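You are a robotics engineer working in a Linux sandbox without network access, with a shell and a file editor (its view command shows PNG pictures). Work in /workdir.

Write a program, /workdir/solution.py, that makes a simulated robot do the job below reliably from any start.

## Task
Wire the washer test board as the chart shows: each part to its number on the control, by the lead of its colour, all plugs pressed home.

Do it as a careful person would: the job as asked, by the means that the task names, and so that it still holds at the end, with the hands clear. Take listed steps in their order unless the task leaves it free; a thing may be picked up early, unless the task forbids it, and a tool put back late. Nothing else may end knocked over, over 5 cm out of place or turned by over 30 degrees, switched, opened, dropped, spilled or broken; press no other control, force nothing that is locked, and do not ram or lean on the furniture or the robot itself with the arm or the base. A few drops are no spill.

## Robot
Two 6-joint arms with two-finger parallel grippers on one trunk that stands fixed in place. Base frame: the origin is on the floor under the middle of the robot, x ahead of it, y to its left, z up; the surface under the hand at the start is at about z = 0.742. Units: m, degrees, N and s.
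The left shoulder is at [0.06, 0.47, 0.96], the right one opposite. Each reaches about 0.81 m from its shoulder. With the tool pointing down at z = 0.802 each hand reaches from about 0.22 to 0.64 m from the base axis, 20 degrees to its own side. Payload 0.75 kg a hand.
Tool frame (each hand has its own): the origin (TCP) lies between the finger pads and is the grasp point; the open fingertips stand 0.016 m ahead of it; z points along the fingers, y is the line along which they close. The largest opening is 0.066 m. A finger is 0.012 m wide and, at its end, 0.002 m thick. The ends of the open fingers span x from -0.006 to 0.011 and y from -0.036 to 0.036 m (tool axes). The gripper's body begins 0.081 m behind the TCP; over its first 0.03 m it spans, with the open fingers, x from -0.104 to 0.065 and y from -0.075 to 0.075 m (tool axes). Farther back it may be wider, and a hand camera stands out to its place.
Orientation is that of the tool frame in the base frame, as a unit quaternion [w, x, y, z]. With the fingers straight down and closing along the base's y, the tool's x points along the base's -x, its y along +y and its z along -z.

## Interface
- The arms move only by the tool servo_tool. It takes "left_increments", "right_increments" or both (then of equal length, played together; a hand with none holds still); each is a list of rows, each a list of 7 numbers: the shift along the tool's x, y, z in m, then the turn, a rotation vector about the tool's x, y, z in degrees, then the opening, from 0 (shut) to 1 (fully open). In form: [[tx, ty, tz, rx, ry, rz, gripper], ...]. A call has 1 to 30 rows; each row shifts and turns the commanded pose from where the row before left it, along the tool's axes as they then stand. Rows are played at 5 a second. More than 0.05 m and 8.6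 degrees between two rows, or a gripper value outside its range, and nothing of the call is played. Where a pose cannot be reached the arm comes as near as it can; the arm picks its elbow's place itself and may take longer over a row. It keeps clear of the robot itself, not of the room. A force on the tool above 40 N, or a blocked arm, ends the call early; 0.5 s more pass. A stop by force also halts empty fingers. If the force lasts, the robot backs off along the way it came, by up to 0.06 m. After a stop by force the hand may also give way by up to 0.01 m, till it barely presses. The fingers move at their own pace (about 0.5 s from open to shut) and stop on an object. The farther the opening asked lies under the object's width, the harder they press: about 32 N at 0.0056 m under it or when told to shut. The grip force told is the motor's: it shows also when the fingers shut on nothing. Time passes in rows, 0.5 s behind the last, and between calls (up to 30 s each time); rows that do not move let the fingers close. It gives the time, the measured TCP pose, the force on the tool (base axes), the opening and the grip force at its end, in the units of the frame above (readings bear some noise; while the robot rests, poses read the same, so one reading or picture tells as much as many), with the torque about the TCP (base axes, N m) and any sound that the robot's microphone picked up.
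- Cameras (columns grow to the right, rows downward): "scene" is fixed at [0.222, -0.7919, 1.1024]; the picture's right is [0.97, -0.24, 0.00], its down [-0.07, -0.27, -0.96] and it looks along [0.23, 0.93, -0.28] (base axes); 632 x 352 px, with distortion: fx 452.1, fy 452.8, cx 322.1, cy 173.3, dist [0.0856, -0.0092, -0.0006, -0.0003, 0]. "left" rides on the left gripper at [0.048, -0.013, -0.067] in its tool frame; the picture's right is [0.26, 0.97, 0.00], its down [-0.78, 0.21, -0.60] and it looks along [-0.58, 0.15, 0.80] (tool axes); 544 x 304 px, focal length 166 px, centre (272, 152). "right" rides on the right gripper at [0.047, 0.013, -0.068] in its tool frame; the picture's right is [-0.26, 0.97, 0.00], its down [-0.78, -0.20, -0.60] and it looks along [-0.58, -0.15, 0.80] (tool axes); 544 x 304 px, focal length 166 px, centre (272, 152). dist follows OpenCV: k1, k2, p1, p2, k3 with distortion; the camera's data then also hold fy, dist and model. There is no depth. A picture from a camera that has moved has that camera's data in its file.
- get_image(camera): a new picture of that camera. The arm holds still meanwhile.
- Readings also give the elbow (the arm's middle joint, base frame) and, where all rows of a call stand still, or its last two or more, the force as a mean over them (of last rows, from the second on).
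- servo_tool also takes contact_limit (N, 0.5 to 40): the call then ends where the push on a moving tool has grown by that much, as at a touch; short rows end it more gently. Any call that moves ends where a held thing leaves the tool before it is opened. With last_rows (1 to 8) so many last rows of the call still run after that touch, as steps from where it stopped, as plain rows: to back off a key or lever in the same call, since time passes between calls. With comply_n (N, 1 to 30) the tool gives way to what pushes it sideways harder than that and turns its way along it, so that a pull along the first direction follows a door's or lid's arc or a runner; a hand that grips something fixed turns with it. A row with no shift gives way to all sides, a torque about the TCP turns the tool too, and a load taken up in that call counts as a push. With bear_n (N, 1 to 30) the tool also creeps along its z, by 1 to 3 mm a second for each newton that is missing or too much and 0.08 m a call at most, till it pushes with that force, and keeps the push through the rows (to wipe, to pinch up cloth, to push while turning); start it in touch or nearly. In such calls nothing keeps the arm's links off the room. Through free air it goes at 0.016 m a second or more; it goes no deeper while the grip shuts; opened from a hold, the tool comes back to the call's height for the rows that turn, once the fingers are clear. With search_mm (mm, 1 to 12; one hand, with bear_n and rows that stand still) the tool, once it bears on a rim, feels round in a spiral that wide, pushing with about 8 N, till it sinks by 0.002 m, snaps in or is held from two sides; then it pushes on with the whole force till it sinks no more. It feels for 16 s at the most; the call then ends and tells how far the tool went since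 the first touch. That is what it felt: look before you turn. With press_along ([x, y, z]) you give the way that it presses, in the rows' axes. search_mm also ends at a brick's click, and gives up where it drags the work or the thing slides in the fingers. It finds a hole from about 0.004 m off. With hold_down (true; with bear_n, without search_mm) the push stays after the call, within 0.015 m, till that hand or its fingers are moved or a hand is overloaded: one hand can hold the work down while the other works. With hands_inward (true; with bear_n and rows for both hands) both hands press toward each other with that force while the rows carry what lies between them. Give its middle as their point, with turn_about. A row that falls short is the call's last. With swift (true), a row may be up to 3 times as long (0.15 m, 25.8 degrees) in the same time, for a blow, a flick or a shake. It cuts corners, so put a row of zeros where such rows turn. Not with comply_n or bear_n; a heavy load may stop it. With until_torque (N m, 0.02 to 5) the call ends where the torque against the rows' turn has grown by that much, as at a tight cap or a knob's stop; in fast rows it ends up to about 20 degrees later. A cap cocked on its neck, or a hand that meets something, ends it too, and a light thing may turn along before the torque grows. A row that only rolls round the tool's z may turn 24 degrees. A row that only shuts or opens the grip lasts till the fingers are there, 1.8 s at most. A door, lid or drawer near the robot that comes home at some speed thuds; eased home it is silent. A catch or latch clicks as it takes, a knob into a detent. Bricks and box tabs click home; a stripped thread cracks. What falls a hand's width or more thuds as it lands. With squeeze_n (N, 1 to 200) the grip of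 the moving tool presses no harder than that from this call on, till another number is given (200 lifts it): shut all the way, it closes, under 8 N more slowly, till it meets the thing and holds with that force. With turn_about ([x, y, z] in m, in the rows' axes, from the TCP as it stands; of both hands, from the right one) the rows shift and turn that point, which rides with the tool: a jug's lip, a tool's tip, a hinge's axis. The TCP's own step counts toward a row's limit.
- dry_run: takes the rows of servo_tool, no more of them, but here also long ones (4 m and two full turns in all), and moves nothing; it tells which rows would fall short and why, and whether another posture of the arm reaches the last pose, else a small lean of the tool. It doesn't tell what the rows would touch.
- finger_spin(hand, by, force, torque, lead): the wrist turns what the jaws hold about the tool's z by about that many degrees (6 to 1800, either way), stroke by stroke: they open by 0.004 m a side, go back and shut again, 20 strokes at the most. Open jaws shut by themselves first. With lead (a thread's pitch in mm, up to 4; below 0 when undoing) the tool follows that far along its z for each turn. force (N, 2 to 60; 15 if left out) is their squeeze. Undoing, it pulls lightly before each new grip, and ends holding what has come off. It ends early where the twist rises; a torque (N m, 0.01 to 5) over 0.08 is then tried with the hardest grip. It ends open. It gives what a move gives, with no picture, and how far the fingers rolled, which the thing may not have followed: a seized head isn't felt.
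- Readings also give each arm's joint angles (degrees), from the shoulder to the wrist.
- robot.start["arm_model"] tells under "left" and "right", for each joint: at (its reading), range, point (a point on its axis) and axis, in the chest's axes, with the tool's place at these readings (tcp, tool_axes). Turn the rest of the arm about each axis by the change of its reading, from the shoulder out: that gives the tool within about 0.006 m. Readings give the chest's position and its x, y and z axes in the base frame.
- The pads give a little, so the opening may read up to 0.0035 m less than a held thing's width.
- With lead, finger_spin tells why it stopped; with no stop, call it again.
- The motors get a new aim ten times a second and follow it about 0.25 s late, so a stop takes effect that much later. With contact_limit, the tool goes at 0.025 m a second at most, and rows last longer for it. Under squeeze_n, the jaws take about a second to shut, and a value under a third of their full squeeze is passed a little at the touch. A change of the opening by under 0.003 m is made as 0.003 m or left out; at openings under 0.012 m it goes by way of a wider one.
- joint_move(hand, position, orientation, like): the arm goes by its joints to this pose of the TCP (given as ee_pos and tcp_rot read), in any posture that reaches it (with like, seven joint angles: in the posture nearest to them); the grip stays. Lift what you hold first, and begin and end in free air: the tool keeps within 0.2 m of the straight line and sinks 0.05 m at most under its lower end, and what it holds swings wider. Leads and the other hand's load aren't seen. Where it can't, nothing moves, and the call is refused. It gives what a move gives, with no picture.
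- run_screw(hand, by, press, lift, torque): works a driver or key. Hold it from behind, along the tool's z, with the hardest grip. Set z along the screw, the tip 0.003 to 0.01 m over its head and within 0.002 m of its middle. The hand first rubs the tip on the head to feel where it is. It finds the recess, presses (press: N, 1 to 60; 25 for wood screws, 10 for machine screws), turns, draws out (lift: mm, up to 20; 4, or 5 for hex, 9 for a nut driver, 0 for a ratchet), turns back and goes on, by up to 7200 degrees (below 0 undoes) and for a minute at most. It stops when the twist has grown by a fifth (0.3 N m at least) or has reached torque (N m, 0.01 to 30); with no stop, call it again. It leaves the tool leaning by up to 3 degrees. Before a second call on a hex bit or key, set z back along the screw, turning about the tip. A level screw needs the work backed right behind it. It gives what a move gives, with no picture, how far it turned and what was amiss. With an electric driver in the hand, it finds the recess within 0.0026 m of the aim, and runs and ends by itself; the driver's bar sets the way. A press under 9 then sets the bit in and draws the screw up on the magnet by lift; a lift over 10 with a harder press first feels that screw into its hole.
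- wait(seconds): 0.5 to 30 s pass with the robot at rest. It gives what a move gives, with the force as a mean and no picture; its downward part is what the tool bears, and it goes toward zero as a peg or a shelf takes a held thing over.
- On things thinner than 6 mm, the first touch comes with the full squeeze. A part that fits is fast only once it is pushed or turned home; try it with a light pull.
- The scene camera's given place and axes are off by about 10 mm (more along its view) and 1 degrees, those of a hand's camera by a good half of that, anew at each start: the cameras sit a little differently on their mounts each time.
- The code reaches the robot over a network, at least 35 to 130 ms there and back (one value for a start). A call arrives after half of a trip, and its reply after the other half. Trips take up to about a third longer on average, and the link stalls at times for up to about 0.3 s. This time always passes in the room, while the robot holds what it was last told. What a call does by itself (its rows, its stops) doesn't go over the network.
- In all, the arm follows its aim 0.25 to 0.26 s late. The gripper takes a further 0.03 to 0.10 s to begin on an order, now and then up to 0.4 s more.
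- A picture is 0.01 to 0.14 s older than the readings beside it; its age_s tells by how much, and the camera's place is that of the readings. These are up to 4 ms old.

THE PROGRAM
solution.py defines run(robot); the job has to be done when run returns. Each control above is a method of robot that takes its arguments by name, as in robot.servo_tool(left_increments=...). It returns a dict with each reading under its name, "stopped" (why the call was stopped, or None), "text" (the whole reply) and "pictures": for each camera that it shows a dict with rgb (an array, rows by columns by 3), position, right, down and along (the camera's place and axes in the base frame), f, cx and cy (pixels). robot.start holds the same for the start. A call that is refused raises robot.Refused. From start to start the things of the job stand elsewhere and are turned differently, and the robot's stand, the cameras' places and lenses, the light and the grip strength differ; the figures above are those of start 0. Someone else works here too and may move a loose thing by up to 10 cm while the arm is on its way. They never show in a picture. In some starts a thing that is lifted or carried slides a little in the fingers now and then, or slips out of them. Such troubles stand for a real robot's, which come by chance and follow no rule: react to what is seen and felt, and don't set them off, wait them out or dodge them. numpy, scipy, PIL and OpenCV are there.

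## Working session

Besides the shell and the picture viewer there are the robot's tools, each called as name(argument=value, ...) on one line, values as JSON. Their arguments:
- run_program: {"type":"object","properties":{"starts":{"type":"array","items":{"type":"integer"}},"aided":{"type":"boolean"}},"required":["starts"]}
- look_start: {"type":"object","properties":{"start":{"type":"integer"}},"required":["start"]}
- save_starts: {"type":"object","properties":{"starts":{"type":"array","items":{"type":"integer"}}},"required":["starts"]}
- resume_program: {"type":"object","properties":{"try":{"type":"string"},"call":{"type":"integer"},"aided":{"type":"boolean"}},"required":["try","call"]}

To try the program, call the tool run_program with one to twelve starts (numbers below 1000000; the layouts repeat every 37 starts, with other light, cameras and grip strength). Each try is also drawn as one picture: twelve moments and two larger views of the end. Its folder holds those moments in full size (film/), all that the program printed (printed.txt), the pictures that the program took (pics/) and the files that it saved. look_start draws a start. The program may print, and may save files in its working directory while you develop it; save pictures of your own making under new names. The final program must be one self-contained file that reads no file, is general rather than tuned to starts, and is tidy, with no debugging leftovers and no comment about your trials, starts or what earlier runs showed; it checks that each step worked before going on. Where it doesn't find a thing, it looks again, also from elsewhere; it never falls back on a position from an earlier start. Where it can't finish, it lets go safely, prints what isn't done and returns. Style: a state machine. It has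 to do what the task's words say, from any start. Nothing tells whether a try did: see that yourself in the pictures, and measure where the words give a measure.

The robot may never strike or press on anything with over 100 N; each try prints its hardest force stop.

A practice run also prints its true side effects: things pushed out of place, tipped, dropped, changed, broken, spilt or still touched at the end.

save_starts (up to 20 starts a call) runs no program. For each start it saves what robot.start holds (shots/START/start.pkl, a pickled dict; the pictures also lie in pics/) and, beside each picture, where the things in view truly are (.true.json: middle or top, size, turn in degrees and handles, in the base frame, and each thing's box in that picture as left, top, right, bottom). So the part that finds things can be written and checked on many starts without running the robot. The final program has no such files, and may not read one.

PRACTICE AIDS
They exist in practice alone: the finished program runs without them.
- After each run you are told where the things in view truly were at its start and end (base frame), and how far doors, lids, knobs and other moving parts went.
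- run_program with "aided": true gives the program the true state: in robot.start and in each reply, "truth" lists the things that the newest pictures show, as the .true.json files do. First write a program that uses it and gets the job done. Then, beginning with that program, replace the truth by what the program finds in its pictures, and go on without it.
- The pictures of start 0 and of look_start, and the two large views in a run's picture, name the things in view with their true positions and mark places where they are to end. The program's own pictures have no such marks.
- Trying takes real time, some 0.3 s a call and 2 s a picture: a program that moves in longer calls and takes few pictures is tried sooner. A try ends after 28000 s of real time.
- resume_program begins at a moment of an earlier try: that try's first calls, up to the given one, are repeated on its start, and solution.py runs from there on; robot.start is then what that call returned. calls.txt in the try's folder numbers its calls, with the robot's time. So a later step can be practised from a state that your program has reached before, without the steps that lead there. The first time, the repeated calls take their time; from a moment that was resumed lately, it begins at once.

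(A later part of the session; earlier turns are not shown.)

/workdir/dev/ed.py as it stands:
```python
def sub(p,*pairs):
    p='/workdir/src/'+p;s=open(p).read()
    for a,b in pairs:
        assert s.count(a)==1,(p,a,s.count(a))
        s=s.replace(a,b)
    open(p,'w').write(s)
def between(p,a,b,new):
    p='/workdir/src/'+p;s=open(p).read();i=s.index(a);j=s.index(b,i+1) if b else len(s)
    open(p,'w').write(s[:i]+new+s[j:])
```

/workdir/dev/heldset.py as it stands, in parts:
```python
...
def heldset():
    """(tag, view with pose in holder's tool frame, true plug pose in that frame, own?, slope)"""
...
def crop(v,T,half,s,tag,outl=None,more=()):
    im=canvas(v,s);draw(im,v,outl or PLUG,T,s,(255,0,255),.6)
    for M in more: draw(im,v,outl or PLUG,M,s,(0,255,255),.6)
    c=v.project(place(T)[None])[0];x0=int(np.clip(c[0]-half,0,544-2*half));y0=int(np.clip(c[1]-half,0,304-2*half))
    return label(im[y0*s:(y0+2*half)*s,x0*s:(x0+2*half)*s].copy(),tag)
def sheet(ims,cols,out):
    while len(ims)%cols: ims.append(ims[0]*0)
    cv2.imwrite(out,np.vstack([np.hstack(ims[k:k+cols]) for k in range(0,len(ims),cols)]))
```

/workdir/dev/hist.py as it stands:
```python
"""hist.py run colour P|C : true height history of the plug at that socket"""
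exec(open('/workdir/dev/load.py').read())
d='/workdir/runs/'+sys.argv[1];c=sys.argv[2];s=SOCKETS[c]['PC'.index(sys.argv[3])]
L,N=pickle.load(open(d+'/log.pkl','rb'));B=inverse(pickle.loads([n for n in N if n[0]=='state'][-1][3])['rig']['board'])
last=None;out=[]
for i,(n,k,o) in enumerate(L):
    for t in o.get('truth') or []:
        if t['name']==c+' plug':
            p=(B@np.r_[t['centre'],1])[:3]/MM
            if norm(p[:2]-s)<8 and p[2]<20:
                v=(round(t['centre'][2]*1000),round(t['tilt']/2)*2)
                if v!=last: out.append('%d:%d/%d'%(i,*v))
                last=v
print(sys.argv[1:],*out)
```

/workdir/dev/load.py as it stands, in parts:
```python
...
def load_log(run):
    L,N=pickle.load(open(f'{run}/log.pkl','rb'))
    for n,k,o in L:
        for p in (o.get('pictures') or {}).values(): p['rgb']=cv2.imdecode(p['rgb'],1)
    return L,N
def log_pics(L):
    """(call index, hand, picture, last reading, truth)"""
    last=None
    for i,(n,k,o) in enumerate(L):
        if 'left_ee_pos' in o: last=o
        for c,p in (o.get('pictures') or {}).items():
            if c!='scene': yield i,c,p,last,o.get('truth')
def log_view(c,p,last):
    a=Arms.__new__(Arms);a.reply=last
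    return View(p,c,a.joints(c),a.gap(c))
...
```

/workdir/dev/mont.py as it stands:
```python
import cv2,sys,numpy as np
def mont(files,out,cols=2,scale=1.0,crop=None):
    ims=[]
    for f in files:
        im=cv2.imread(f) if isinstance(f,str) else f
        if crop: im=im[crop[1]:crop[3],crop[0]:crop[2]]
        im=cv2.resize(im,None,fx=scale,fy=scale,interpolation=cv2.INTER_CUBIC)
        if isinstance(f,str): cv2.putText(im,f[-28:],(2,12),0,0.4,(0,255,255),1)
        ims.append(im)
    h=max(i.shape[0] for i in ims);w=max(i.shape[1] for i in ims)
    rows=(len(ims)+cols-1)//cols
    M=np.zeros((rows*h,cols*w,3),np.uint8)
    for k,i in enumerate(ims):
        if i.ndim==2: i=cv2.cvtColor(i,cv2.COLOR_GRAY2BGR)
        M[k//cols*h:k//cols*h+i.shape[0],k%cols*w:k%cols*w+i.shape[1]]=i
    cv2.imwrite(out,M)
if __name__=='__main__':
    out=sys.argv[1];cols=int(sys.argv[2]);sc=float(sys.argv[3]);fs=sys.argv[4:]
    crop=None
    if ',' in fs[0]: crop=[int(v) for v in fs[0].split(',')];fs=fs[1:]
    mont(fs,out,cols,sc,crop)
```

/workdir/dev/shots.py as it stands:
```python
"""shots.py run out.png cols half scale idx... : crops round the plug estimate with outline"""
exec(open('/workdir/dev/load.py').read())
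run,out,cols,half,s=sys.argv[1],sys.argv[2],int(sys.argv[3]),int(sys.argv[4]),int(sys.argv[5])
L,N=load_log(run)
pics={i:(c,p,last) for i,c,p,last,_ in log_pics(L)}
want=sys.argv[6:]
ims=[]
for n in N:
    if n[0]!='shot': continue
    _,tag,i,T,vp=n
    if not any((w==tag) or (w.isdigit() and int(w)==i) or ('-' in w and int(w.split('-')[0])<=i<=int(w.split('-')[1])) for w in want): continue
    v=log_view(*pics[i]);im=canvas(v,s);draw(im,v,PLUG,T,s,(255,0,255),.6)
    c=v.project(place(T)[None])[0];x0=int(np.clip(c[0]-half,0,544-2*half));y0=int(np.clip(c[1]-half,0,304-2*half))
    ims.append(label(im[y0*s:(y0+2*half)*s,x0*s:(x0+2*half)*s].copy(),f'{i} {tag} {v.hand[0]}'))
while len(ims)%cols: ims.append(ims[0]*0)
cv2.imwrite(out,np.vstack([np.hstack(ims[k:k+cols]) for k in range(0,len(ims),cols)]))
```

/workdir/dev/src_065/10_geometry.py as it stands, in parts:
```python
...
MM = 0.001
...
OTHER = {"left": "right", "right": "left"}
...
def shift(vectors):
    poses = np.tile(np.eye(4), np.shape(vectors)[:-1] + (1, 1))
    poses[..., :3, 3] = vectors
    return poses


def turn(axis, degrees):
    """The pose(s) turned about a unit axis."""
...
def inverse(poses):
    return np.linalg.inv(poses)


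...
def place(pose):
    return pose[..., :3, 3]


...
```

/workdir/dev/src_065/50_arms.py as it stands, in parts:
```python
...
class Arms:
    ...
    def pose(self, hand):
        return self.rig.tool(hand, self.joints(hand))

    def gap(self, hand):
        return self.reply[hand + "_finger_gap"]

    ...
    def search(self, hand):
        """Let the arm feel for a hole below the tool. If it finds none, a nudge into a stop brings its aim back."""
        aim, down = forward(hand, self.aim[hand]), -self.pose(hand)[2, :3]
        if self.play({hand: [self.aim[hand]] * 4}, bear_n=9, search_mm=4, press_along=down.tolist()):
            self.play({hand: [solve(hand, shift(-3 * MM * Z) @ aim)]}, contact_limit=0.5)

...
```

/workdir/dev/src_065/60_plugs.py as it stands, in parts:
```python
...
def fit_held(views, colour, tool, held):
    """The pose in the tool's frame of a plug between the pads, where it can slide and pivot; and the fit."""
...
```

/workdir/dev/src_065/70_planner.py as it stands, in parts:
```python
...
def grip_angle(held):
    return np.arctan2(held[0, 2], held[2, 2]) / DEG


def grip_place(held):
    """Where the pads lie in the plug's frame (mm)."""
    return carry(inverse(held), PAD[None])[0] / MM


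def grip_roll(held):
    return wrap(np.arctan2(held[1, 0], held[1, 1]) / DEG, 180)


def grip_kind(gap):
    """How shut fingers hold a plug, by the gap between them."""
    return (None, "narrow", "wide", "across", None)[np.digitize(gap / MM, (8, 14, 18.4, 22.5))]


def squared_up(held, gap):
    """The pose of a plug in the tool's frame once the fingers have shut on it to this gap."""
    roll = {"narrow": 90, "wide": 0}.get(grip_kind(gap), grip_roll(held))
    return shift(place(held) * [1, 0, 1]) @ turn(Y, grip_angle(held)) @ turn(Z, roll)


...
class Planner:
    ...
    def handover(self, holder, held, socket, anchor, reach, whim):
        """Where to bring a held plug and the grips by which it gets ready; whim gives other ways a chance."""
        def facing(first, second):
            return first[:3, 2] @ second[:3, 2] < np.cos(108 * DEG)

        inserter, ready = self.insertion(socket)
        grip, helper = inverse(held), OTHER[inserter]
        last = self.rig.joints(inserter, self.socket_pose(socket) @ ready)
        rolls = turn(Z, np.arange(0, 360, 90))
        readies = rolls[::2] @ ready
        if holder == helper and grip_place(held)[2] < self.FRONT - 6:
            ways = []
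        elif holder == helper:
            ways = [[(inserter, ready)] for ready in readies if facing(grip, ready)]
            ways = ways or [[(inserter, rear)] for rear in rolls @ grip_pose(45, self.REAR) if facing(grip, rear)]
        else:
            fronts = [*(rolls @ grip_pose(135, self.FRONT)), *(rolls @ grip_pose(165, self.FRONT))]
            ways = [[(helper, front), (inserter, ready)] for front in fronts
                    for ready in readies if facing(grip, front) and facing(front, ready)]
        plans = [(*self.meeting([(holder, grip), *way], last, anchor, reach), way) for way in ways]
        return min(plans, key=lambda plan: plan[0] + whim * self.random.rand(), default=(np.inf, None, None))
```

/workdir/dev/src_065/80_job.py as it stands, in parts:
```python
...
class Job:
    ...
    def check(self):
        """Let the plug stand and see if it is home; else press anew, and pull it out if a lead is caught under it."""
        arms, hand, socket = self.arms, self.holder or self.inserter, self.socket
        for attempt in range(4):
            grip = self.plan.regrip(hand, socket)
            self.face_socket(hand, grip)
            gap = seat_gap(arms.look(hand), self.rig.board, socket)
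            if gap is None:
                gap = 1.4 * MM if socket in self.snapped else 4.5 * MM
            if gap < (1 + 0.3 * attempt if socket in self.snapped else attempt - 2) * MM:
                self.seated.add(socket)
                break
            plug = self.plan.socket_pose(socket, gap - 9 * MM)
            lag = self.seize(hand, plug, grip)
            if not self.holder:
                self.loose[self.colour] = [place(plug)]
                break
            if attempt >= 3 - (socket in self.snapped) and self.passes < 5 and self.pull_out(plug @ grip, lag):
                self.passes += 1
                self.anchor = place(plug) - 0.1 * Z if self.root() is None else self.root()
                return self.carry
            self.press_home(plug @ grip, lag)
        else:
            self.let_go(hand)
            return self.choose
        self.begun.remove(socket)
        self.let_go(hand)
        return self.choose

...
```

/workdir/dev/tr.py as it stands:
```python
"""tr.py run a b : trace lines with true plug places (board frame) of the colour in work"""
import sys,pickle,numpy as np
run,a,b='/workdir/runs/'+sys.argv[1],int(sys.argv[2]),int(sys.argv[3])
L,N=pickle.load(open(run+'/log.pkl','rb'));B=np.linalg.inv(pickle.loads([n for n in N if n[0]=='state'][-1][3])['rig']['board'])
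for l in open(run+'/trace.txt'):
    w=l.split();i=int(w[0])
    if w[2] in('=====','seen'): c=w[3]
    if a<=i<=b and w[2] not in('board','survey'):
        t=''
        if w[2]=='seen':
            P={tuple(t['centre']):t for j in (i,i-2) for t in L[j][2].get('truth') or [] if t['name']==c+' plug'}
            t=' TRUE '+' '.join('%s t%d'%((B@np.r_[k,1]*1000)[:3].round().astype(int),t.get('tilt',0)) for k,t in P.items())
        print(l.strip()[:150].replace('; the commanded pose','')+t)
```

```bash
cd /workdir && python3 dev/tr.py 065_start263 140 232 2>&1 | grep -v -e ' held ' | cut -c1-170; python3 dev/hist.py 065_start263 green C | cut -c1-900
```

```text
141 t259 hover [-0.5 0.3 -4.6 0.0 -0.1 -0.1] [46 38 85 -32 40 63]
142 t260 pressed 2 False [-0.5 0.1 1.8 0.2 -0.4 -0.3] [-1.7 -0.4 6.2]
143 t261 pressed 9 False [-0.2 0.5 3.6 0.3 -0.4 -0.4] [1.7 1.3 9.6]
144 t264 pressed 12 False [-0.3 0.4 5.5 0.3 -0.5 -0.3] [3.1 3.2 13.0]
145 t267 pressed 16 True [-0.4 0.1 9.1 0.1 -0.1 -0.1] [-0.1 -1.0 17.9]
146 t270 pressed 20 True [-1.0 0.0 9.6 0.2 -0.2 -0.0] [-4.2 -1.6 26]
149 t273 seat (134.7, -104) 2.29 0.632
154 t278 shut right 16.9 [5.9 -0.7 14.1] 25 -0.0756
155 t282 pressed 12 False [0.7 -0.3 7.9 0.0 -0.4 -0.2] [-0.1 0.6 15.9]
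156 t285 pressed 16 False [0.5 -0.2 8.0 0.1 -0.3 -0.2] [-1.4 -0.5 20]
157 t288 pressed 20 False [0.6 -0.2 8.1 0.1 -0.3 -0.2] [0.6 -1.0 22]
158 t290 pressed 24 False [0.7 -0.5 8.6 0.3 -0.4 -0.3] [1.5 0.4 22]
159 t293 pressed 28 False [0.5 -0.5 8.9 0.2 -0.3 -0.2] [1.5 2.5 28]
160 t296 pressed 20 False [0.5 -0.3 9.1 0.1 -0.4 -0.4] [-2.9 -1.7 24]
163 t300 seat (134.7, -104) 1.32 0.633
167 t304 shut right 16.9 [4.6 -0.2 15.0] 25 0.155
168 t307 pressed 12 False [0.0 -0.6 8.1 0.4 -0.1 -0.1] [-2.5 -1.1 16.6]
169 t310 pressed 16 False [-0.0 -0.5 8.2 0.6 -0.3 -0.1] [0.3 0.6 20]
170 t313 pressed 20 False [-0.3 -0.0 8.2 0.6 -0.3 -0.2] [0.2 1.7 25]
171 t316 pressed 24 False [-0.2 -0.1 8.2 0.7 -0.3 -0.2] [-1.7 -2.9 25]
172 t319 pressed 28 False [-0.2 -0.2 8.4 0.8 -0.3 -0.1] [2.7 1.7 29]
173 t322 pressed 20 False [-0.4 -0.1 8.5 0.8 -0.3 -0.2] [-2.1 -1.1 26]
176 t326 seat (134.7, -104) 1.85 0.633
179 t329 shut right 16.7 [6.0 -0.2 16.6] 22.5 0.155
180 t332 pressed -16 False [-1.2 -0.0 7.2 -0.1 -0.1 0.1] [-7.0 -5.3 -3.9]
181 t335 pressed -25 False [-2.4 0.4 6.6 -0.4 -0.4 0.3] [-5.9 -5.2 -9.2]
182 t338 pressed -34 False [-2.7 0.7 6.1 -0.3 -0.5 0.0] [-4.7 -1.2 -13.6]
183 t342 pressed -42 False [-2.9 0.8 5.7 -0.2 -0.6 -0.2] [-12.4 -9.4 -15.3]
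185 t348 pressed 12 False [-2.3 0.2 6.3 -0.3 -0.5 0.2] [4.2 3.1 13.1]
186 t351 pressed 16 False [-2.5 0.2 6.5 -0.3 -0.5 0.2] [-2.4 -2.1 20]
187 t354 pressed 20 False [-2.3 0.0 6.8 -0.2 -0.5 0.2] [3.1 2.9 23]
188 t357 pressed 24 False [-2.1 0.1 8.2 -0.3 -0.5 0.2] [-0.9 -1.2 22]
189 t359 pressed 28 False [-1.9 -0.4 8.9 -0.1 -0.4 0.2] [-1.2 -1.9 30]
190 t362 pressed 20 False [-2.0 -0.4 8.9 -0.1 -0.3 0.3] [-2.8 -0.6 22]
193 t366 seat (134.7, -104) 1.93 0.624
198 t371 shut right 16.9 [4.4 -0.6 14.1] 20 -0.0731
199 t374 pressed -16 False [-0.7 0.1 7.0 0.2 -0.3 -0.1] [-8.5 -6.3 -2.3]
200 t377 pressed -25 False [-1.1 0.5 6.7 -0.0 -0.3 -0.3] [-9.8 -7.4 -5.8]
201 t380 pressed -34 False [-1.1 0.5 6.5 0.0 -0.3 -0.3] [-11.2 -8.8 -12.2]
202 t383 pressed -42 False [-1.4 0.6 6.2 0.0 -0.4 -0.2] [-12.0 -8.0 -15.2]
204 t390 pressed 12 False [-1.2 0.5 6.6 0.3 -0.4 -0.3] [-3.4 -2.1 18.7]
205 t393 pressed 16 False [-1.0 0.4 6.8 0.5 -0.3 -0.2] [-0.3 0.5 20]
206 t396 pressed 20 False [-1.0 0.3 7.1 0.6 -0.3 -0.2] [3.3 3.3 26]
207 t399 pressed 24 False [-0.6 0.3 7.7 0.5 -0.2 -0.1] [-1.0 -2.7 26]
208 t402 pressed 28 False [-0.3 0.1 8.7 0.6 -0.1 -0.2] [-0.7 2.4 30]
209 t405 pressed 20 False [-0.5 0.2 8.9 0.7 -0.2 -0.3] [-1.5 -1.0 28]
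212 t416 ===== green (134.7, -104) right
216 t420 seat (134.7, -104) 2.29 0.635
220 t424 shut right 16.7 [4.9 -0.4 14.1] 27.5 -0.158
221 t428 pressed 12 False [0.3 0.4 7.4 0.2 0.0 -0.4] [-3.8 -1.2 17.0]
222 t431 pressed 16 False [0.3 0.3 7.6 0.4 -0.1 -0.3] [-2.5 -1.3 20]
223 t434 pressed 20 False [0.5 0.2 8.0 0.7 -0.1 -0.5] [1.9 0.0 21]
224 t436 pressed 24 False [0.5 0.3 8.4 0.7 -0.1 -0.6] [1.4 1.9 27]
225 t439 pressed 28 False [0.5 0.1 8.5 0.8 -0.1 -0.7] [0.2 -1.1 29]
226 t442 pressed 20 False [0.6 0.1 8.6 0.7 -0.0 -0.6] [-1.1 0.7 25]
229 t446 seat (134.7, -104) 0.349 0.606
231 t455 ===== blue (134.7, -52) right
['065_start263', 'green', 'C'] 142:796/0 143:795/0 144:793/0 145:789/0 146:789/2 148:790/6 154:790/4 159:789/4 162:790/4 175:790/6 179:790/4 181:791/6 185:791/4 188:790/4 203:791/4 204:790/4 208:789/4 211:790/4 223:789/4
```

```bash
cd /workdir && ls runs/065_start291/ runs/065_start291/film; python3 dev/tr.py 065_start291 101 175 2>&1 | cut -c1-150 | head -60; python3 dev/shots.py runs/065_start291 view/p1.png 4 100 2 134-175
```

```text
runs/065_start291/:
calls.txt
film
film.png
log.pkl
pics
printed.txt
solution.py
trace.txt

runs/065_start291/film:
00_0s.png
01_39s.png
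02_105s.png
03_153s.png
04_224s.png
05_313s.png
06_501s.png
07_698s.png
08_918s.png
09_1075s.png
10_1261s.png
11_1430s.png
101 t188 ===== green (134.7, -104) right
107 t195 seen green [8.9 -278 -37 78] [11.1 -271 -40 40] [9.6 -277 -36 39] [8.2 -279 -34 38] [7.5 -279 -37 38] TRUE [   8 -277  -35] t89 [ -1 -70  14]
109 t199 pick right 0.791 0.252 [8.9 -278 -37] [54 18.2 -1.4] [0.0 -90 -0.0]
111 t201 pick right 0.791 0.244 [8.8 -278 -36] [54 18.5 -1.0] [-0.0 -90 0.0]
113 t204 blocked [5.4 -1.3 12.4]
113 t204 straddle 0 [1.1 1.3 13.4]
115 t206 blocked [7.8 -2.5 12.4]
115 t206 straddle -0.018 [0.9 4.0 14.3]
119 t210 blocked [2.7 -0.9 3.1]
119 t210 straddle 0.03 [0.3 1.7 3.8]
120 t212 blocked [-2.8 -18.1 1.9]
120 t212 eased [-8.5 -15.1 26]
122 t214 shut right 11 [-9.6 2.6 13.7] 89 1.12
124 t216 held right 0.335 38.4 [-12.0 14.8] 94.8 moved -89.8 [-2.4 1.1] 5.83
124 t216 meet 5.23 [36 -9.6 224] [0.3 -0.9 0.3] 0.207 [50 15.5 77 -2.4 64 138] [43 50 74 130 80 28] [24 40 87 97 100 118]
129 t229 held left right 0.484 93.2 [-18.7 15.7] 99 moved 90 [-6.6 0.9] 4.19
132 t235 shut left 17.7 [-4.1 0.6 18.5] 135 89.5
136 t237 held left right 0.426 86.6 [-17.9 13.4] 97.8 moved 89.9 [0.8 -2.3] -1.18
140 t248 shut left 23.8 [-5.4 -0.6 20] 135 89.8
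144 t250 held left right 0.437 86.4 [-16.5 9.9] 95 moved -89.8 [1.3 -3.5] -2.87
147 t261 shut left 26.8 [-7.6 0.3 22] 135 89.9
151 t263 held left right 0.381 78.5 [-12.7 8.8] 77.4 moved -89.6 [3.9 -1.1] -17.6
153 t273 shut left 23.6 [-3.3 -0.1 18.8] 135 -89.8
155 t276 MISHAP hand_over the other hand got no hold of the plug
158 t282 meet 2.71 [46 3.7 214] [0.3 -1.0 0.2] 0.204 [49 17.0 79 3.5 57 137] [40 41 82 115 66 38] [25 36 89 94 89 125]
162 t288 held left right 0.439 88.2 [-12.5 6.0] 57.9 moved -89.6 [0.2 -2.8] -19.5
165 t300 shut left 23.8 [0.3 0.0 22] 165 -89.9
169 t302 held left right 0.416 81.9 [-12.8 10.6] 71.3 moved -89.7 [-0.4 4.6] 13.4
172 t313 shut left 20.9 [-0.2 -1.1 23] 165 89.9
```

View /workdir/view/p1.png

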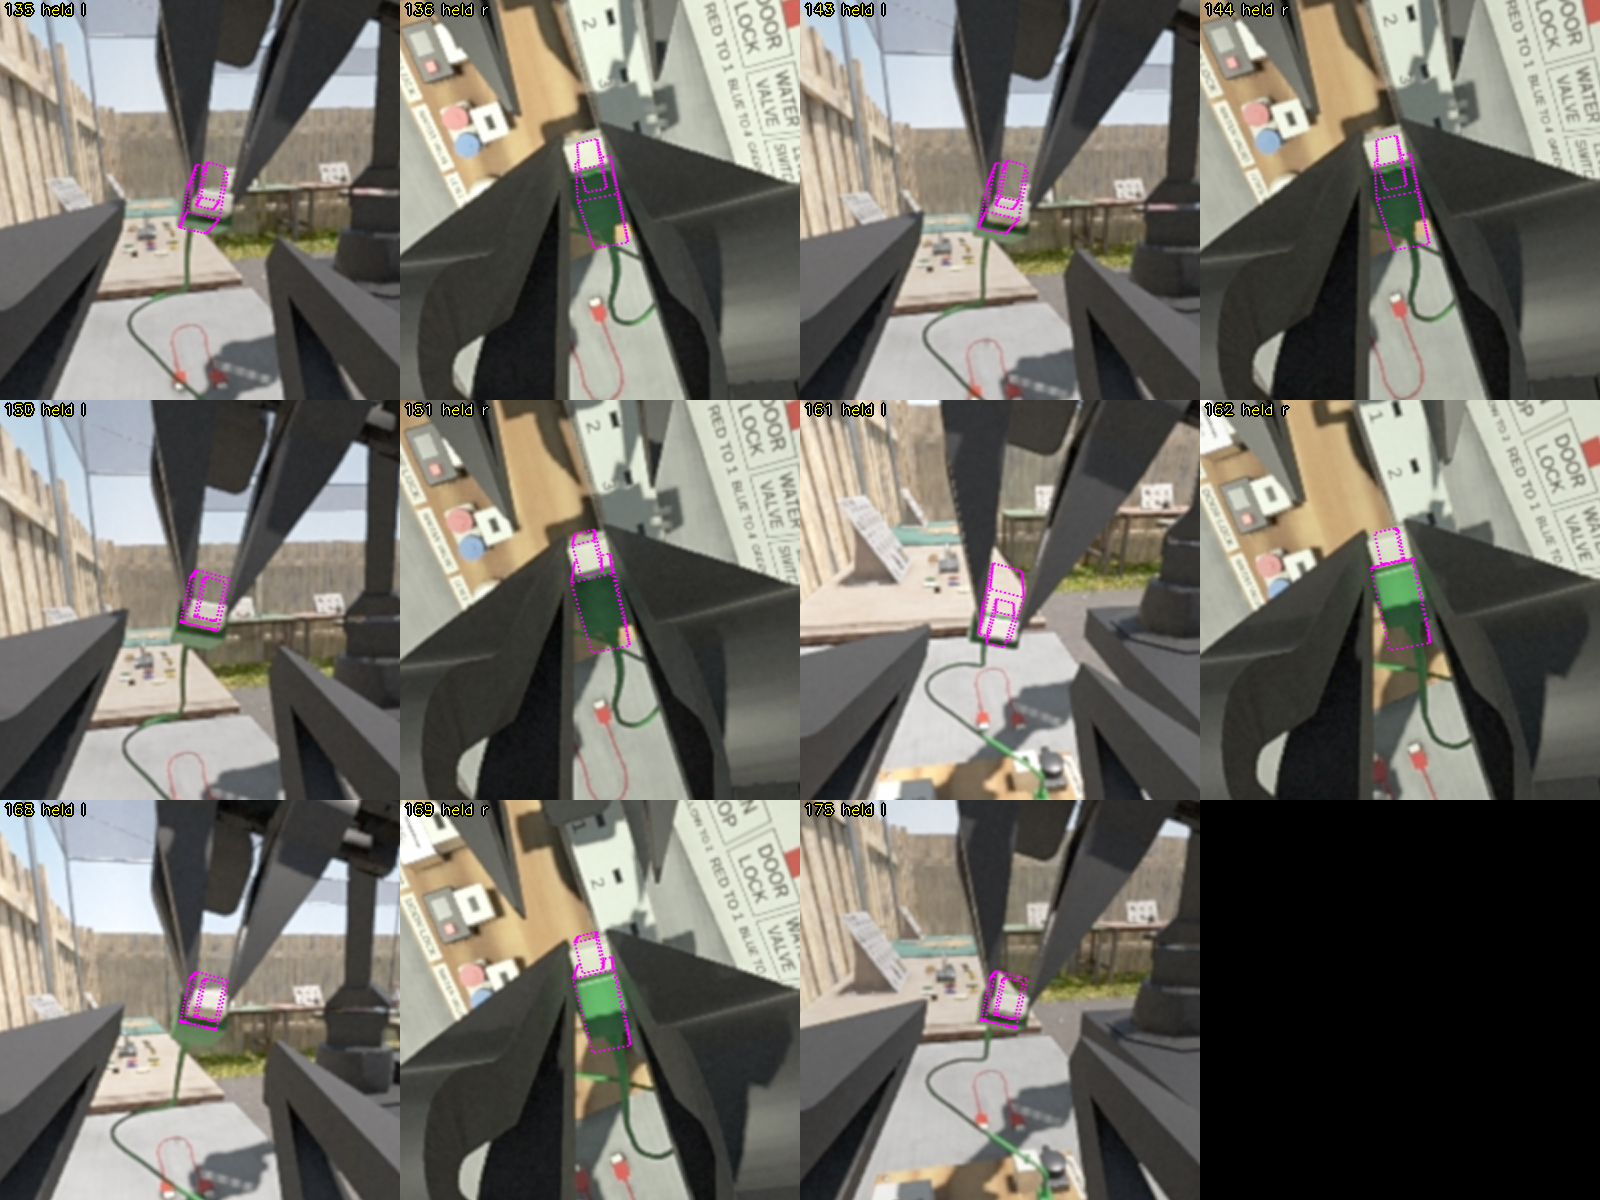

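```bash
cd /workdir && cat > /tmp/n.py <<'E'
exec(open('/workdir/dev/load.py').read())
import re
R=[]
for d in sorted(glob.glob('runs/0[456]*/trace.txt')):
    T=open(d).read().splitlines()
    for i,l in enumerate(T):
        m=re.search(r'shut \w+ (\S+) \[(\S+) (\S+) (\S+)\] (\S+) (\S+)',l)
        if m and 8<float(m[1])<14:
            g,x,y,z,a,r=map(float,m.groups());H=shift(np.array([x,0,z])*MM)@turn(Y,a)
            h=next((re.search(r'held ((?:left |right )+)(\S+)',q) for q in T[i+1:i+3] if ' held ' in q),None)
            R.append((d[5:17],l.split()[0],g,grip_place(H)[2],abs(r),float(h[2]) if h else -1))
print(len(R))
for r in R:
    if r[4]<30 or 0<r[5]<.5: print(r[0],r[1],'gap %.1f station %.1f roll %.0f share %.2f'%r[2:])
E
python3 /tmp/n.py
```

```text
259
041_start115 632 gap 10.8 station -5.1 roll 90 share 0.49
041_start115 761 gap 10.9 station -3.8 roll 85 share 0.48
060_start202 420 gap 11.2 station 10.1 roll 5 share 0.42
064_start222 137 gap 10.7 station 10.5 roll 90 share 0.49
064_start241 470 gap 11.2 station 11.5 roll 90 share 0.47
065_start266 624 gap 10.9 station -4.3 roll 80 share 0.49
065_start290 413 gap 10.8 station -2.4 roll 5 share 0.60
065_start291 122 gap 11.0 station 13.1 roll 1 share 0.34
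```

```bash
cd /workdir && python3 dev/shots.py runs/060_start202 view/p1.png 4 80 2 421-430 && cat > /tmp/e.py <<'E'
exec(open('/workdir/dev/ed.py').read())
sub('70_planner.py',
("""    roll = {"narrow": 90, "wide": 0}.get(grip_kind(gap), grip_roll(held))
""","""    by_tip = grip_place(held)[2] > 7 and abs(grip_roll(held)) < 20
    roll = {"narrow": 0 if by_tip else 90, "wide": 0}.get(grip_kind(gap), grip_roll(held))
"""),
("""        if holder == helper and grip_place(held)[2] < self.FRONT - 6:
            ways = []
        elif holder == helper:
""","""        if holder == helper:
"""),
("""        grip, helper = inverse(held), OTHER[inserter]
""","""        grip, helper, station = inverse(held), OTHER[inserter], grip_place(held)[2]
        at_wrong_end = station < 5 if holder == helper else station > 9
        if at_wrong_end:
            return np.inf, None, None
"""))
sub('80_job.py',("(1 + 0.3 * attempt if socket","(1.2 + 0.6 * attempt if socket"))
E
python3 /tmp/e.py; grep -h -A1 -B1 "meet " runs/06*/trace.txt | head -0; cat src/10_geometry.py src/15_kinematics.py
```

```text
import itertools

import cv2
import numpy as np
from scipy.optimize import least_squares
from scipy.spatial.transform import Rotation

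MM = 0.001
DEG = np.pi / 180
X, Y, Z = np.eye(3)
HANDS = ("left", "right")
OTHER = {"left": "right", "right": "left"}


# ---------------------------------------------------------------- geometry

def twist(values):
    """The 4 x 4 pose(s) of a shift (m) and a rotation vector (rad)."""
    values = np.asarray(values, float)
    flat = values.reshape(-1, 6)
    poses = np.tile(np.eye(4), (len(flat), 1, 1))
    poses[:, :3, :3] = Rotation.from_rotvec(flat[:, 3:]).as_matrix()
    poses[:, :3, 3] = flat[:, :3]
    return poses.reshape(values.shape[:-1] + (4, 4))


def untwist(poses):
    flat = poses.reshape(-1, 4, 4)
    turns = Rotation.from_matrix(flat[:, :3, :3]).as_rotvec()
    return np.c_[flat[:, :3, 3], turns].reshape(poses.shape[:-2] + (6,))


def shift(vectors):
    poses = np.tile(np.eye(4), np.shape(vectors)[:-1] + (1, 1))
    poses[..., :3, 3] = vectors
    return poses


def turn(axis, degrees):
    """The pose(s) turned about a unit axis."""
    angle = np.asarray(degrees, float)[..., None, None] * DEG
    cross = np.zeros((4, 4))
    cross[[2, 0, 1], [1, 2, 0]] = axis
    cross -= cross.T
    return np.eye(4) + np.sin(angle) * cross + (1 - np.cos(angle)) * (cross @ cross)


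def inverse(poses):
    return np.linalg.inv(poses)


def carry(poses, points):
    """Points (n x 3) taken through one pose or through each of several."""
    return points @ np.swapaxes(poses[..., :3, :3], -1, -2) + poses[..., None, :3, 3]


def place(pose):
    return pose[..., :3, 3]


def put(pose, position):
    """The same orientation at another position."""
    return shift(position - place(pose)) @ pose


def norm(vectors):
    return np.linalg.norm(vectors, axis=-1)


def unit(vectors):
    return vectors / np.maximum(norm(vectors), 1e-12)[..., None]


def heading(vectors):
    return np.arctan2(vectors[..., 1], vectors[..., 0]) / DEG


def wrap(degrees, period=360):
    return (degrees + period / 2) % period - period / 2


def apart(first, second):
    """Distance (m) and angle (degrees) between two poses."""
    step = untwist(inverse(first) @ second)
    return norm(step[..., :3]), norm(step[..., 3:]) / DEG


def lattice(*axes):
    return np.stack(np.meshgrid(*axes, indexing="ij"), -1).reshape(-1, len(axes)).astype(float)


def ramp(values, low, high):
    return np.clip((values - low) / (high - low), 0, 1)


# ---------------------------------------------------------------- arm kinematics

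SIDE = {"left": 1, "right": -1}
SHOULDER = {"left": np.array([0.06, 0.47, 0.96]), "right": np.array([0.06, -0.47, 0.96])}
UPPER_ARM, FOREARM, HAND_LENGTH, ELBOW_CRANK = 0.30585, 0.3, 0.19973, 11.227
JOINT_LIMITS = np.array([[-60, -70, 16, -165, 12, -167], [120, 67.5, 160, 165, 120, 167]])
UNREACHABLE = 100


def tool_pose(position, yaw=0.0, tilt=0.0):
    """Fingers down, then raised by tilt toward the heading yaw, the camera below them."""
    return shift(position) @ turn(Z, yaw) @ turn(Y, 180 - tilt)


def links(hand, joints):
    """The frames of the six joints and of the tool, for rows of joint angles."""
    angles, sign = np.moveaxis(np.asarray(joints, float), -1, 0), -SIDE[hand]
    base = shift(SHOULDER[hand]) @ turn(Z, sign * angles[0])
    shoulder = base @ turn(Y, angles[1] + ELBOW_CRANK)
    elbow = shoulder @ shift(UPPER_ARM * Z) @ turn(Y, angles[2] - ELBOW_CRANK)
    forearm = elbow @ shift(FOREARM * Z) @ turn(Z, sign * angles[3])
    wrist = forearm @ turn(Y, angles[4])
    flange = wrist @ turn(Z, sign * angles[5])
    return base, shoulder, elbow, forearm, wrist, flange, flange @ shift(HAND_LENGTH * Z)


def forward(hand, joints):
    return links(hand, joints)[-1]


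def jacobian(hand, joints):
    """How the TCP shifts for a degree of each joint."""
    places = place(forward(hand, joints[..., None, :] + np.vstack([np.zeros(6), np.eye(6) * 0.01])))
    return np.swapaxes(places[..., 1:, :] - places[..., :1, :], -1, -2) / 0.01


def solve(hand, poses):
    """The joint angles for these tool poses; the elbow of a pose out of reach lies beyond its limit."""
    wrist = place(poses) - poses[..., :3, 2] * HAND_LENGTH - SHOULDER[hand]
    span, sign = np.clip(norm(wrist), 0.05, UPPER_ARM + FOREARM - 1e-6), -SIDE[hand]
    bend = np.arccos((span ** 2 - UPPER_ARM ** 2 - FOREARM ** 2) / (2 * UPPER_ARM * FOREARM)) / DEG
    lift = np.arccos((span ** 2 + UPPER_ARM ** 2 - FOREARM ** 2) / (2 * span * UPPER_ARM))
    lean = (np.arccos(unit(wrist)[..., 2]) - lift) / DEG
    rest = turn(Y, -lean - bend) @ turn(Z, -heading(wrist)) @ poses
    return np.stack([sign * heading(wrist), lean - ELBOW_CRANK, bend + ELBOW_CRANK - (norm(wrist) - span) / MM,
                     sign * heading(rest[..., :2, 2]), np.arccos(np.clip(rest[..., 2, 2], -1, 1)) / DEG,
                     sign * heading(rest[..., 2, :2] * [-1, 1])], -1)


def strain(joints):
    """A cost that grows toward the joints' limits and is prohibitive beyond them."""
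    margins = np.minimum(joints - JOINT_LIMITS[0], JOINT_LIMITS[1] - joints) / [8, 4, 12, 12, 10, 8]
    return np.where(margins > 0, 4 * np.exp(-np.abs(margins)), UNREACHABLE - 10 * margins).sum(-1)


def straight(hand, start, end):
    """Joint waypoints that keep the TCP on a straight line while the wrist turns evenly."""
    route = np.linspace(start, end, 17)
    line = np.linspace(*place(forward(hand, route[[0, -1]])), 17)
    inner = route[1:-1]
    for _ in range(8):
        misses = line[1:-1] - place(forward(hand, inner))
        steps = np.linalg.pinv(jacobian(hand, inner)[..., :3], 0.05) @ misses[..., None]
        inner[:, :3] = np.clip(inner[:, :3] + np.clip(steps[..., 0], -12, 12), *JOINT_LIMITS[:, :3])
    return route[1:]
```

View /workdir/view/p1.png

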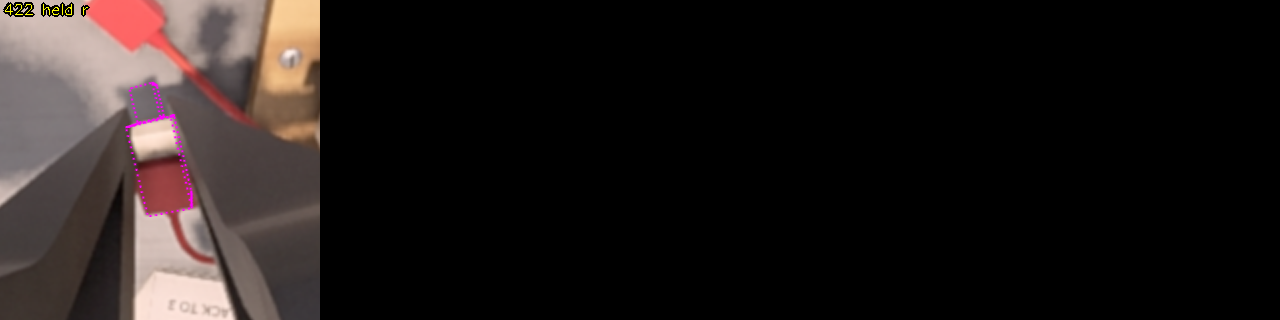

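```bash
cd /workdir && cat > /tmp/e.py <<'E'
exec(open('/workdir/dev/ed.py').read())
between('70_planner.py','def squared_up','def backed','''def squared_up(held, gap):
    """The pose of a plug in the tool's frame once the fingers have shut on it to this gap."""
    square, station = shift(place(held) * [1, 0, 1]) @ turn(Y, grip_angle(held)), grip_place(held)[2]
    by_its_tip = grip_kind(gap) == "narrow" and station > 7 and abs(grip_roll(held)) < 20
    if by_its_tip:
        return square @ shift(min(0, station - 17) * MM * Z)
    return square @ turn(Z, {"narrow": 90, "wide": 0}.get(grip_kind(gap), grip_roll(held)))


''')
E
python3 /tmp/e.py; cat > /tmp/n.py <<'E'
exec(open('/workdir/dev/heldset.py').read())
ims=[]
for d,i,col in (('060_start202',422,'red'),('065_start291',124,'green')):
    L,N=load_log('runs/'+d);pics={j:(c,p,last) for j,c,p,last,tr in log_pics(L)}
    st=pickle.loads([n for n in N if n[0]=='state' and n[2]<i][-1][3]);v=log_view(*pics[i]);v.pose=[n for n in N if n[0]=='shot' and n[2]==i][0][4]
    tool=v.pose@inverse(st['rig']['mount'][v.hand]);held=squared_up(st['job']['held']@turn(Z,-90),v.gap)
    h,fit=fit_held([v],col,tool,held);print(fit.share,grip_place(h),grip_angle(h),grip_roll(h));ims.append(crop(v,inverse(v.pose)@tool@h,80,2,d))
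sheet(ims,2,'view/p1.png')
S=[]
for d in sorted(glob.glob('runs/06[045]_*')):
    L,N=pickle.load(open(d+'/log.pkl','rb'))
    for n in N:
        if n[0]=='state' and n[1]=='meet':
            j=pickle.loads(n[3])['job']
            if j['holder']==j['inserter']: S.append((round(grip_place(j['held'])[2],1),d[5:],n[2]))
print(len(S),sorted(S)[-8:])
E
python3 /tmp/n.py
```

```text
0.5213528282913201 [ 3.988 -0.094 23.202] 88.48092395632426 0.035017843905166046
0.5298361117442572 [ 7.211  0.142 20.754] 88.91826979753186 0.19075674121344832
225 [(np.float64(-1.6), '065_start290', 415), (np.float64(-1.2), '064_start245', 121), (np.float64(-0.3), '064_start248', 172), (np.float64(-0.3), '065_start282', 119), (np.float64(4.8), '065_start266', 116), (np.float64(15.8), '065_start291', 124), (np.float64(16.3), '065_start291', 158), (np.float64(18.5), '065_start291', 191)]
```

View /workdir/view/p1.png

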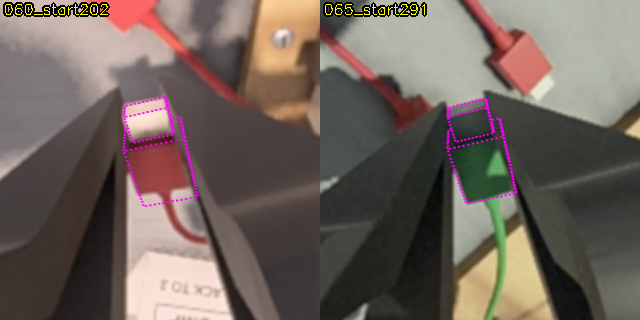

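```bash
cd /workdir && python3 dev/build.py --debug; sed -n 1,59p src/20_edges.py; cat src/30_camera.py src/40_board.py src/45_rig.py
```

```text
1721 lines


# ---------------------------------------------------------------- fitting models to pictures

def sample(image, pixels):
    """The image at pixel positions (... x 2), interpolated; zero outside it."""
    grid = np.clip(pixels, -9, 9999).astype(np.float32).reshape(-1, pixels.shape[-2], 2)
    values = cv2.remap(image, grid, None, cv2.INTER_LINEAR)
    return values.reshape(pixels.shape[:-1] + image.shape[2:])


class Outline:
    """Points along the edges of a rigid thing, and the boxes that can hide them."""

    def __init__(self):
        self.rows = np.zeros((0, 10))
        self.solids = np.zeros((0, 2, 3))

    def line(self, start, end, spacing, dark=(0, 0, 0), weight=1.0):
        """An edge (mm); dark points to its darker side, where that is known."""
        start, end = np.array(start, float), np.array(end, float)
        count = max(1, round(norm(end - start) / spacing))
        step = (end - start) / count
        rows = [np.r_[(start + (i + 0.5) * step) * MM, step * MM, np.array(dark) * MM, weight]
                for i in range(count)]
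        self.rows = np.vstack([self.rows, rows])

    def patch(self, xs, ys, z, spacing, darkness=0, weight=1.0):
        """A level rectangle that is darker (1) or lighter (-1) than its ground."""
        for i, inward in ((0, darkness), (1, -darkness)):
            self.line((xs[i], ys[0], z), (xs[i], ys[1], z), spacing, inward * X, weight)
            self.line((xs[0], ys[i], z), (xs[1], ys[i], z), spacing, inward * Y, weight)

    def solid(self, xs, ys, zs):
        corners = np.array([xs, ys, zs], float).T + [[0.05], [-0.05]]
        self.solids = np.vstack([self.solids, [corners * MM]])

    def box(self, xs, ys, zs, spacing, weight=1.0):
        for z in zs:
            self.patch(xs, ys, z, spacing, weight=weight)
        for x, y in lattice(xs, ys):
            self.line((x, y, zs[0]), (x, y, zs[1]), spacing, weight=weight)
        self.solid(xs, ys, zs)

    def hidden(self, points, eye):
        """Which points lie behind one of the solids, seen from the eye."""
        rays = (eye - points + 1e-9)[:, None, None]
        spans = (self.solids[None] - points[:, None, None]) / rays
        enter, leave = spans.min(2).max(-1), spans.max(2).min(-1)
        return ((enter < leave) & (leave > 0) & (enter < 1)).any(1)


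def find_edges(view, pixels, normals, darker, reach, keep=4):
    """Offsets and strengths of the sharpest edges across each pixel."""
    steps = np.arange(-reach - 1, reach + 1.1, 0.5)
    track = pixels[:, None] + steps[:, None] * normals[:, None]
    aside = (normals[:, ::-1] * [1, -1])[:, None]
    profile = sum(sample(view.rgb, track + k * aside) for k in (-1, 0, 1)) / 3
    slope = profile[:, 2:] - profile[:, :-2]


# ---------------------------------------------------------------- hand cameras

# Convex pieces of one finger: tool x, distance from the gripping face, tool z (mm).
FINGER_PIECES = [
    [(8.5, 0, 16.8), (-0.5, -0.5, 15.5), (8.5, 2, 16), (-25, 6, -50), (-24, 7, -56), (20, 4.5, -38),
     (20, 25.5, -38), (-25, 25.5, -50), (19.5, 7, -57)],
    [(x, y, z) for x, z in ((19.5, -37), (24.2, -41.9), (26.4, -44.6), (27.5, -47.1), (27.6, -50.3),
                            (26.3, -53.2), (24.2, -55.6), (19.5, -57.5)) for y in (5.5, 26)],
    [(x, y, z) for x in (19.5, -19) for y in (7, 26) for z in (-56, -74)],
]


def finger_outline(gap, length):
    """The ends of both fingers, and their outer edges over the given share of their length."""
    outline = Outline()
    for side in (1, -1):
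        for start, end, share, dark in (((8.5, 1.7, 16), (17.9, 21.1, -30), length, -X),
                                        ((-0.5, -0.3, 15.2), (-22, 5.7, -42), length, side * Y),
                                        ((-0.5, -0.3, 15.5), (8.5, 0, 16.8), 1, -Z)):
            start, end = ((np.array(point) + Y * gap / MM / 2) * [1, side, 1] for point in (start, end))
            outline.line(start, start + (end - start) * share, 1.5, dark)
    return outline


def picture_pose(picture):
    pose = shift(picture["position"])
    axes = np.array([picture["right"], picture["down"], picture["along"]]).T
    pose[:3, :3] = Rotation.from_matrix(axes).as_matrix()
    return pose


class View:
    """One picture of a hand camera, with the state of its arm."""

    def __init__(self, picture, hand, joints, gap):
        self.hand, self.joints, self.gap = hand, joints, gap
        self.focal = picture["f"]
        self.centre = np.array([picture["cx"], picture["cy"]]) - 0.5
        self.rgb = cv2.GaussianBlur(np.asarray(picture["rgb"], np.float32), (0, 0), 0.6)
        self.clear = np.pad(np.ones(np.array(self.rgb.shape[:2]) - 6, np.float32), 3)
        self.pose = self.told_pose = picture_pose(picture)
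        logs = np.log(self.rgb + 8)
        self.light = logs.mean(-1)
        self.chroma = logs[..., ::2] - logs[..., 1:2]
        self.chroma -= self.grey_point()
        self.maps = {}

    def grey_point(self):
        """The colour cast: the commonest nearly neutral chroma."""
        chroma = self.chroma[::4, ::4][self.light[::4, ::4] > 4]
        grey = np.zeros(2, np.float32)
        for width in (0.15, 0.12, 0.1, 0.08, 0.08):
            weights = np.exp(-0.5 * (norm(chroma - grey) / width) ** 2)
            grey = weights @ chroma / (weights.sum() + 1)
        return grey

    def project(self, points):
        """Pixels of points in the camera's frame; those behind it land far outside."""
        depth = points[..., 2:]
        return np.where(depth > 0, points[..., :2], 1) / np.maximum(depth, 1e-4) * self.focal + self.centre

    def pixels(self, points):
        return self.project(carry(inverse(self.pose), points))

    def rays(self, pixels):
        flat = (pixels - self.centre) / self.focal
        return unit(np.c_[flat, np.ones(len(flat))]) @ self.pose[:3, :3].T

    def mask_fingers(self, mount):
        covered = np.zeros(self.clear.shape, np.uint8)
        for piece in FINGER_PIECES:
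            for side in (1, -1):
                points = carry(inverse(mount), (np.array(piece) * MM + Y * self.gap / 2) * [1, side, 1])
                points[:, 2] = np.maximum(points[:, 2], MM)
                cv2.fillConvexPoly(covered, cv2.convexHull(self.project(points).round().astype(np.int32)), 1)
        self.clear *= 1 - cv2.dilate(covered, np.ones((5, 5), np.uint8))


def fit_mount(views, mount):
    """The camera's true pose in the tool frame, from the open fingers' edges; and the fit's share."""
    spread = np.diag([5 * MM] * 3 + [0.5 * DEG] * 3)

    def in_camera(_, values):
        return inverse(mount @ twist(values))

    tips, whole = (finger_outline(views[0].gap, length) for length in (0.5, 1))
    starts = lattice(*[(-8, 0, 8)] * 3, [0], [0], [0]) * MM
    rough = (fit_edges(views, tips, in_camera, spread, (20, 8), start).values for start in starts)
    fit = max((fit_edges(views, whole, in_camera, spread, (6, 3), start) for start in rough), key=lambda fit: fit.share)
    return mount @ twist(fit.values), fit.share


# ---------------------------------------------------------------- the board

# Board frame (mm): origin in the mouth of the middle part's socket, x toward the control, z up.
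PART_YS = (144, 72, 0, -72, -144)
CONTROL_X = 134.7
CONTROL_YS = (104, 52, 0, -52, -104)
BOARD_XS, BOARD_YS, BOARD_Z, TABLE_Z = (-67.5, 169.1), (-187.7, 187.7), -33.5, -45.5


def add_mouth(outline, x, y):
    outline.patch((x - 3.6, x + 3.6), (y - 6.7, y + 6.7), 0, 2, 1, 1.5)


def board_outline():
    outline = Outline()
    outline.box(BOARD_XS, BOARD_YS, (TABLE_Z, BOARD_Z), 5, 0.5)
    outline.box((103.1, 156.4), (-134.2, 134.2), (BOARD_Z, 0), 3, 0.7)
    for y in CONTROL_YS:
        add_mouth(outline, CONTROL_X, y)
    for y in PART_YS:
        add_mouth(outline, 0, y)
        outline.box((-12.7, 12.7), (y - 14.7, y + 14.7), (BOARD_Z, 0), 3)
        outline.patch((-65.5, -52.7), (y - 33.5, y + 33.5), BOARD_Z, 5, -1, 0.5)
        outline.solid((-44, -13), (y - 22, y + 22), (BOARD_Z, -5))
    return outline


def board_swatches():
    """Groups of points with the colour they should show (wood, red, blue), and their weights."""
    ys, xs = np.linspace(-175, 175, 15), np.linspace(-40, 155, 8)
    groups = [(lattice((30, 60, 90), ys, [BOARD_Z]), 0, 2), (lattice(xs, (-178, 178), [BOARD_Z]), 0, 2),
              (lattice(xs, (-199, 199), [TABLE_Z]), 0, -1), (lattice([-79], ys, [TABLE_Z]), 0, -1),
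              (lattice((112, 148), ys[2:-2], [0]), 0, -1), (lattice((-6, 6), PART_YS, [0]), 0, -1),
              (lattice((-32, -24), (9, 17), [0]), 1, 1), (lattice((-32, -24), (-9, -17), [0]), 2, 1)]
    points = np.vstack([group for group, _, _ in groups]) * MM
    weights = np.vstack([np.tile(np.eye(3)[colour] * weight / len(group), (len(group), 1))
                         for group, colour, weight in groups])
    return points, weights


BOARD = board_outline()


def fit_board(view, rough, doubt):
    """The board's pose in the camera, near a rough one; and the fit."""
    spread = np.diag([MM] * 3 + [0.4 * DEG] * 3) * doubt
    spread[:3, 3:] = np.cross(place(inverse(rough)), spread[3:, 3:]).T
    fit = fit_edges([view], BOARD, lambda _, values: rough @ twist(values), spread, (3 + 2 * doubt, 4, 3))
    return rough @ twist(fit.values), fit


def find_board(view):
    """Search a whole picture for the board; gives its pose in the camera."""
    red, blue = view.chroma[..., 0], view.chroma[..., 1]
    wood = ramp(0.6 * red - 0.8 * blue, 0.2, 0.4) * ramp(red, 0.75, 0.55) * ramp(red, 0.02, 0.1)
    colours = cv2.GaussianBlur(np.dstack([wood, ramp(red, 0.5, 0.8), ramp(blue - red, 0.4, 0.8)]), (0, 0), 2)
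    points, weights = board_swatches()
    to_camera = inverse(view.pose)

    def score(values):
        return (sample(colours, view.project(carry(to_camera @ twist(values), points))) * weights).sum((1, 2))

    grid = lattice(np.arange(0.22, 0.62, 0.012), np.arange(-0.26, 0.26, 0.012), [0.785], [0], [0],
                   np.arange(-20, 21, 10) * DEG)
    spread = np.array([8 * MM] * 3 + [3 * DEG] * 3)
    found, _ = climb(score, grid[np.argsort(-score(grid))[:6]], spread, rounds=10, brood=100)
    fits = []
    for rough in to_camera @ twist(found[:3]):
        fit = fit_edges([view], BOARD, lambda _, values: rough @ twist(values), np.diag(spread), (10, 5, 3))
        fits.append((rough @ twist(fit.values), fit.share))
    return max(fits, key=lambda fit: fit[1])[0]


# ---------------------------------------------------------------- calibration

class Rig:
    """The arms' true geometry and the board's place, as all pictures of the board so far tell them."""

    # For each arm: offsets of the joints' readings, of its foot and of its tool.
    SPREAD = np.array([[1.5, 0.7, 0.7, 3, 2, 2.5], [3 * MM] * 3 + [DEG] * 3, [MM] * 3 + [0.5 * DEG] * 3])

    def __init__(self):
        self.errors = {hand: np.zeros((3, 6)) for hand in HANDS}
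        self.sightings = {hand: [] for hand in HANDS}
        self.mount = {}
        self.board = None

    def foot(self, hand):
        return shift(SHOULDER[hand]) @ twist(self.errors[hand][1]) @ shift(-SHOULDER[hand])

    def tool(self, hand, joints):
        """The tool's true pose at these readings."""
        return self.foot(hand) @ forward(hand, joints + self.errors[hand][0]) @ twist(self.errors[hand][2])

    def joints(self, hand, poses):
        """The readings at which the tool truly has these poses."""
        plain = inverse(self.foot(hand)) @ poses @ inverse(twist(self.errors[hand][2]))
        return solve(hand, plain) - self.errors[hand][0]

    def learn(self, view, rough=None, doubt=1.0):
        """Calibrate by a view if it shows the board well; tells whether it did."""
        seen, fit = fit_board(view, inverse(view.pose) @ self.board if rough is None else rough, doubt)
        if fit.share < 0.5 or fit.met < 40:
            return False
        covariance = 4 * inverse(fit.information + np.eye(6)) + np.diag([0.4 * MM] * 3 + [0.1 * DEG] * 3) ** 2
        self.sightings[view.hand].append((view.joints, seen, np.linalg.cholesky(inverse(covariance)).T))
        if self.board is None:
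            self.board = view.pose @ seen
        self.adjust()
        return True

    def adjust(self):
        data = {hand: [np.array(part) for part in zip(*rows)] for hand, rows in self.sightings.items() if rows}

        def misses(values):
            self.board = shift(values[:3] * MM) @ turn(Z, values[3])
            self.errors = dict(zip(HANDS, values[4:].reshape(2, 3, 6) * self.SPREAD))
            parts = [values[4:]]
            for hand, (joints, seen, whitening) in data.items():
                gaps = untwist(inverse(self.board) @ self.tool(hand, joints) @ self.mount[hand] @ seen)
                parts.append((whitening @ gaps[..., None]).ravel())
            return np.concatenate(parts)

        errors = np.array([self.errors[hand] for hand in HANDS]) / self.SPREAD
        start = np.r_[place(self.board) / MM, heading(self.board[:, 0]), errors.ravel()]
        misses(least_squares(misses, start, loss="soft_l1", f_scale=2, ftol=1e-4, max_nfev=30).x)
```

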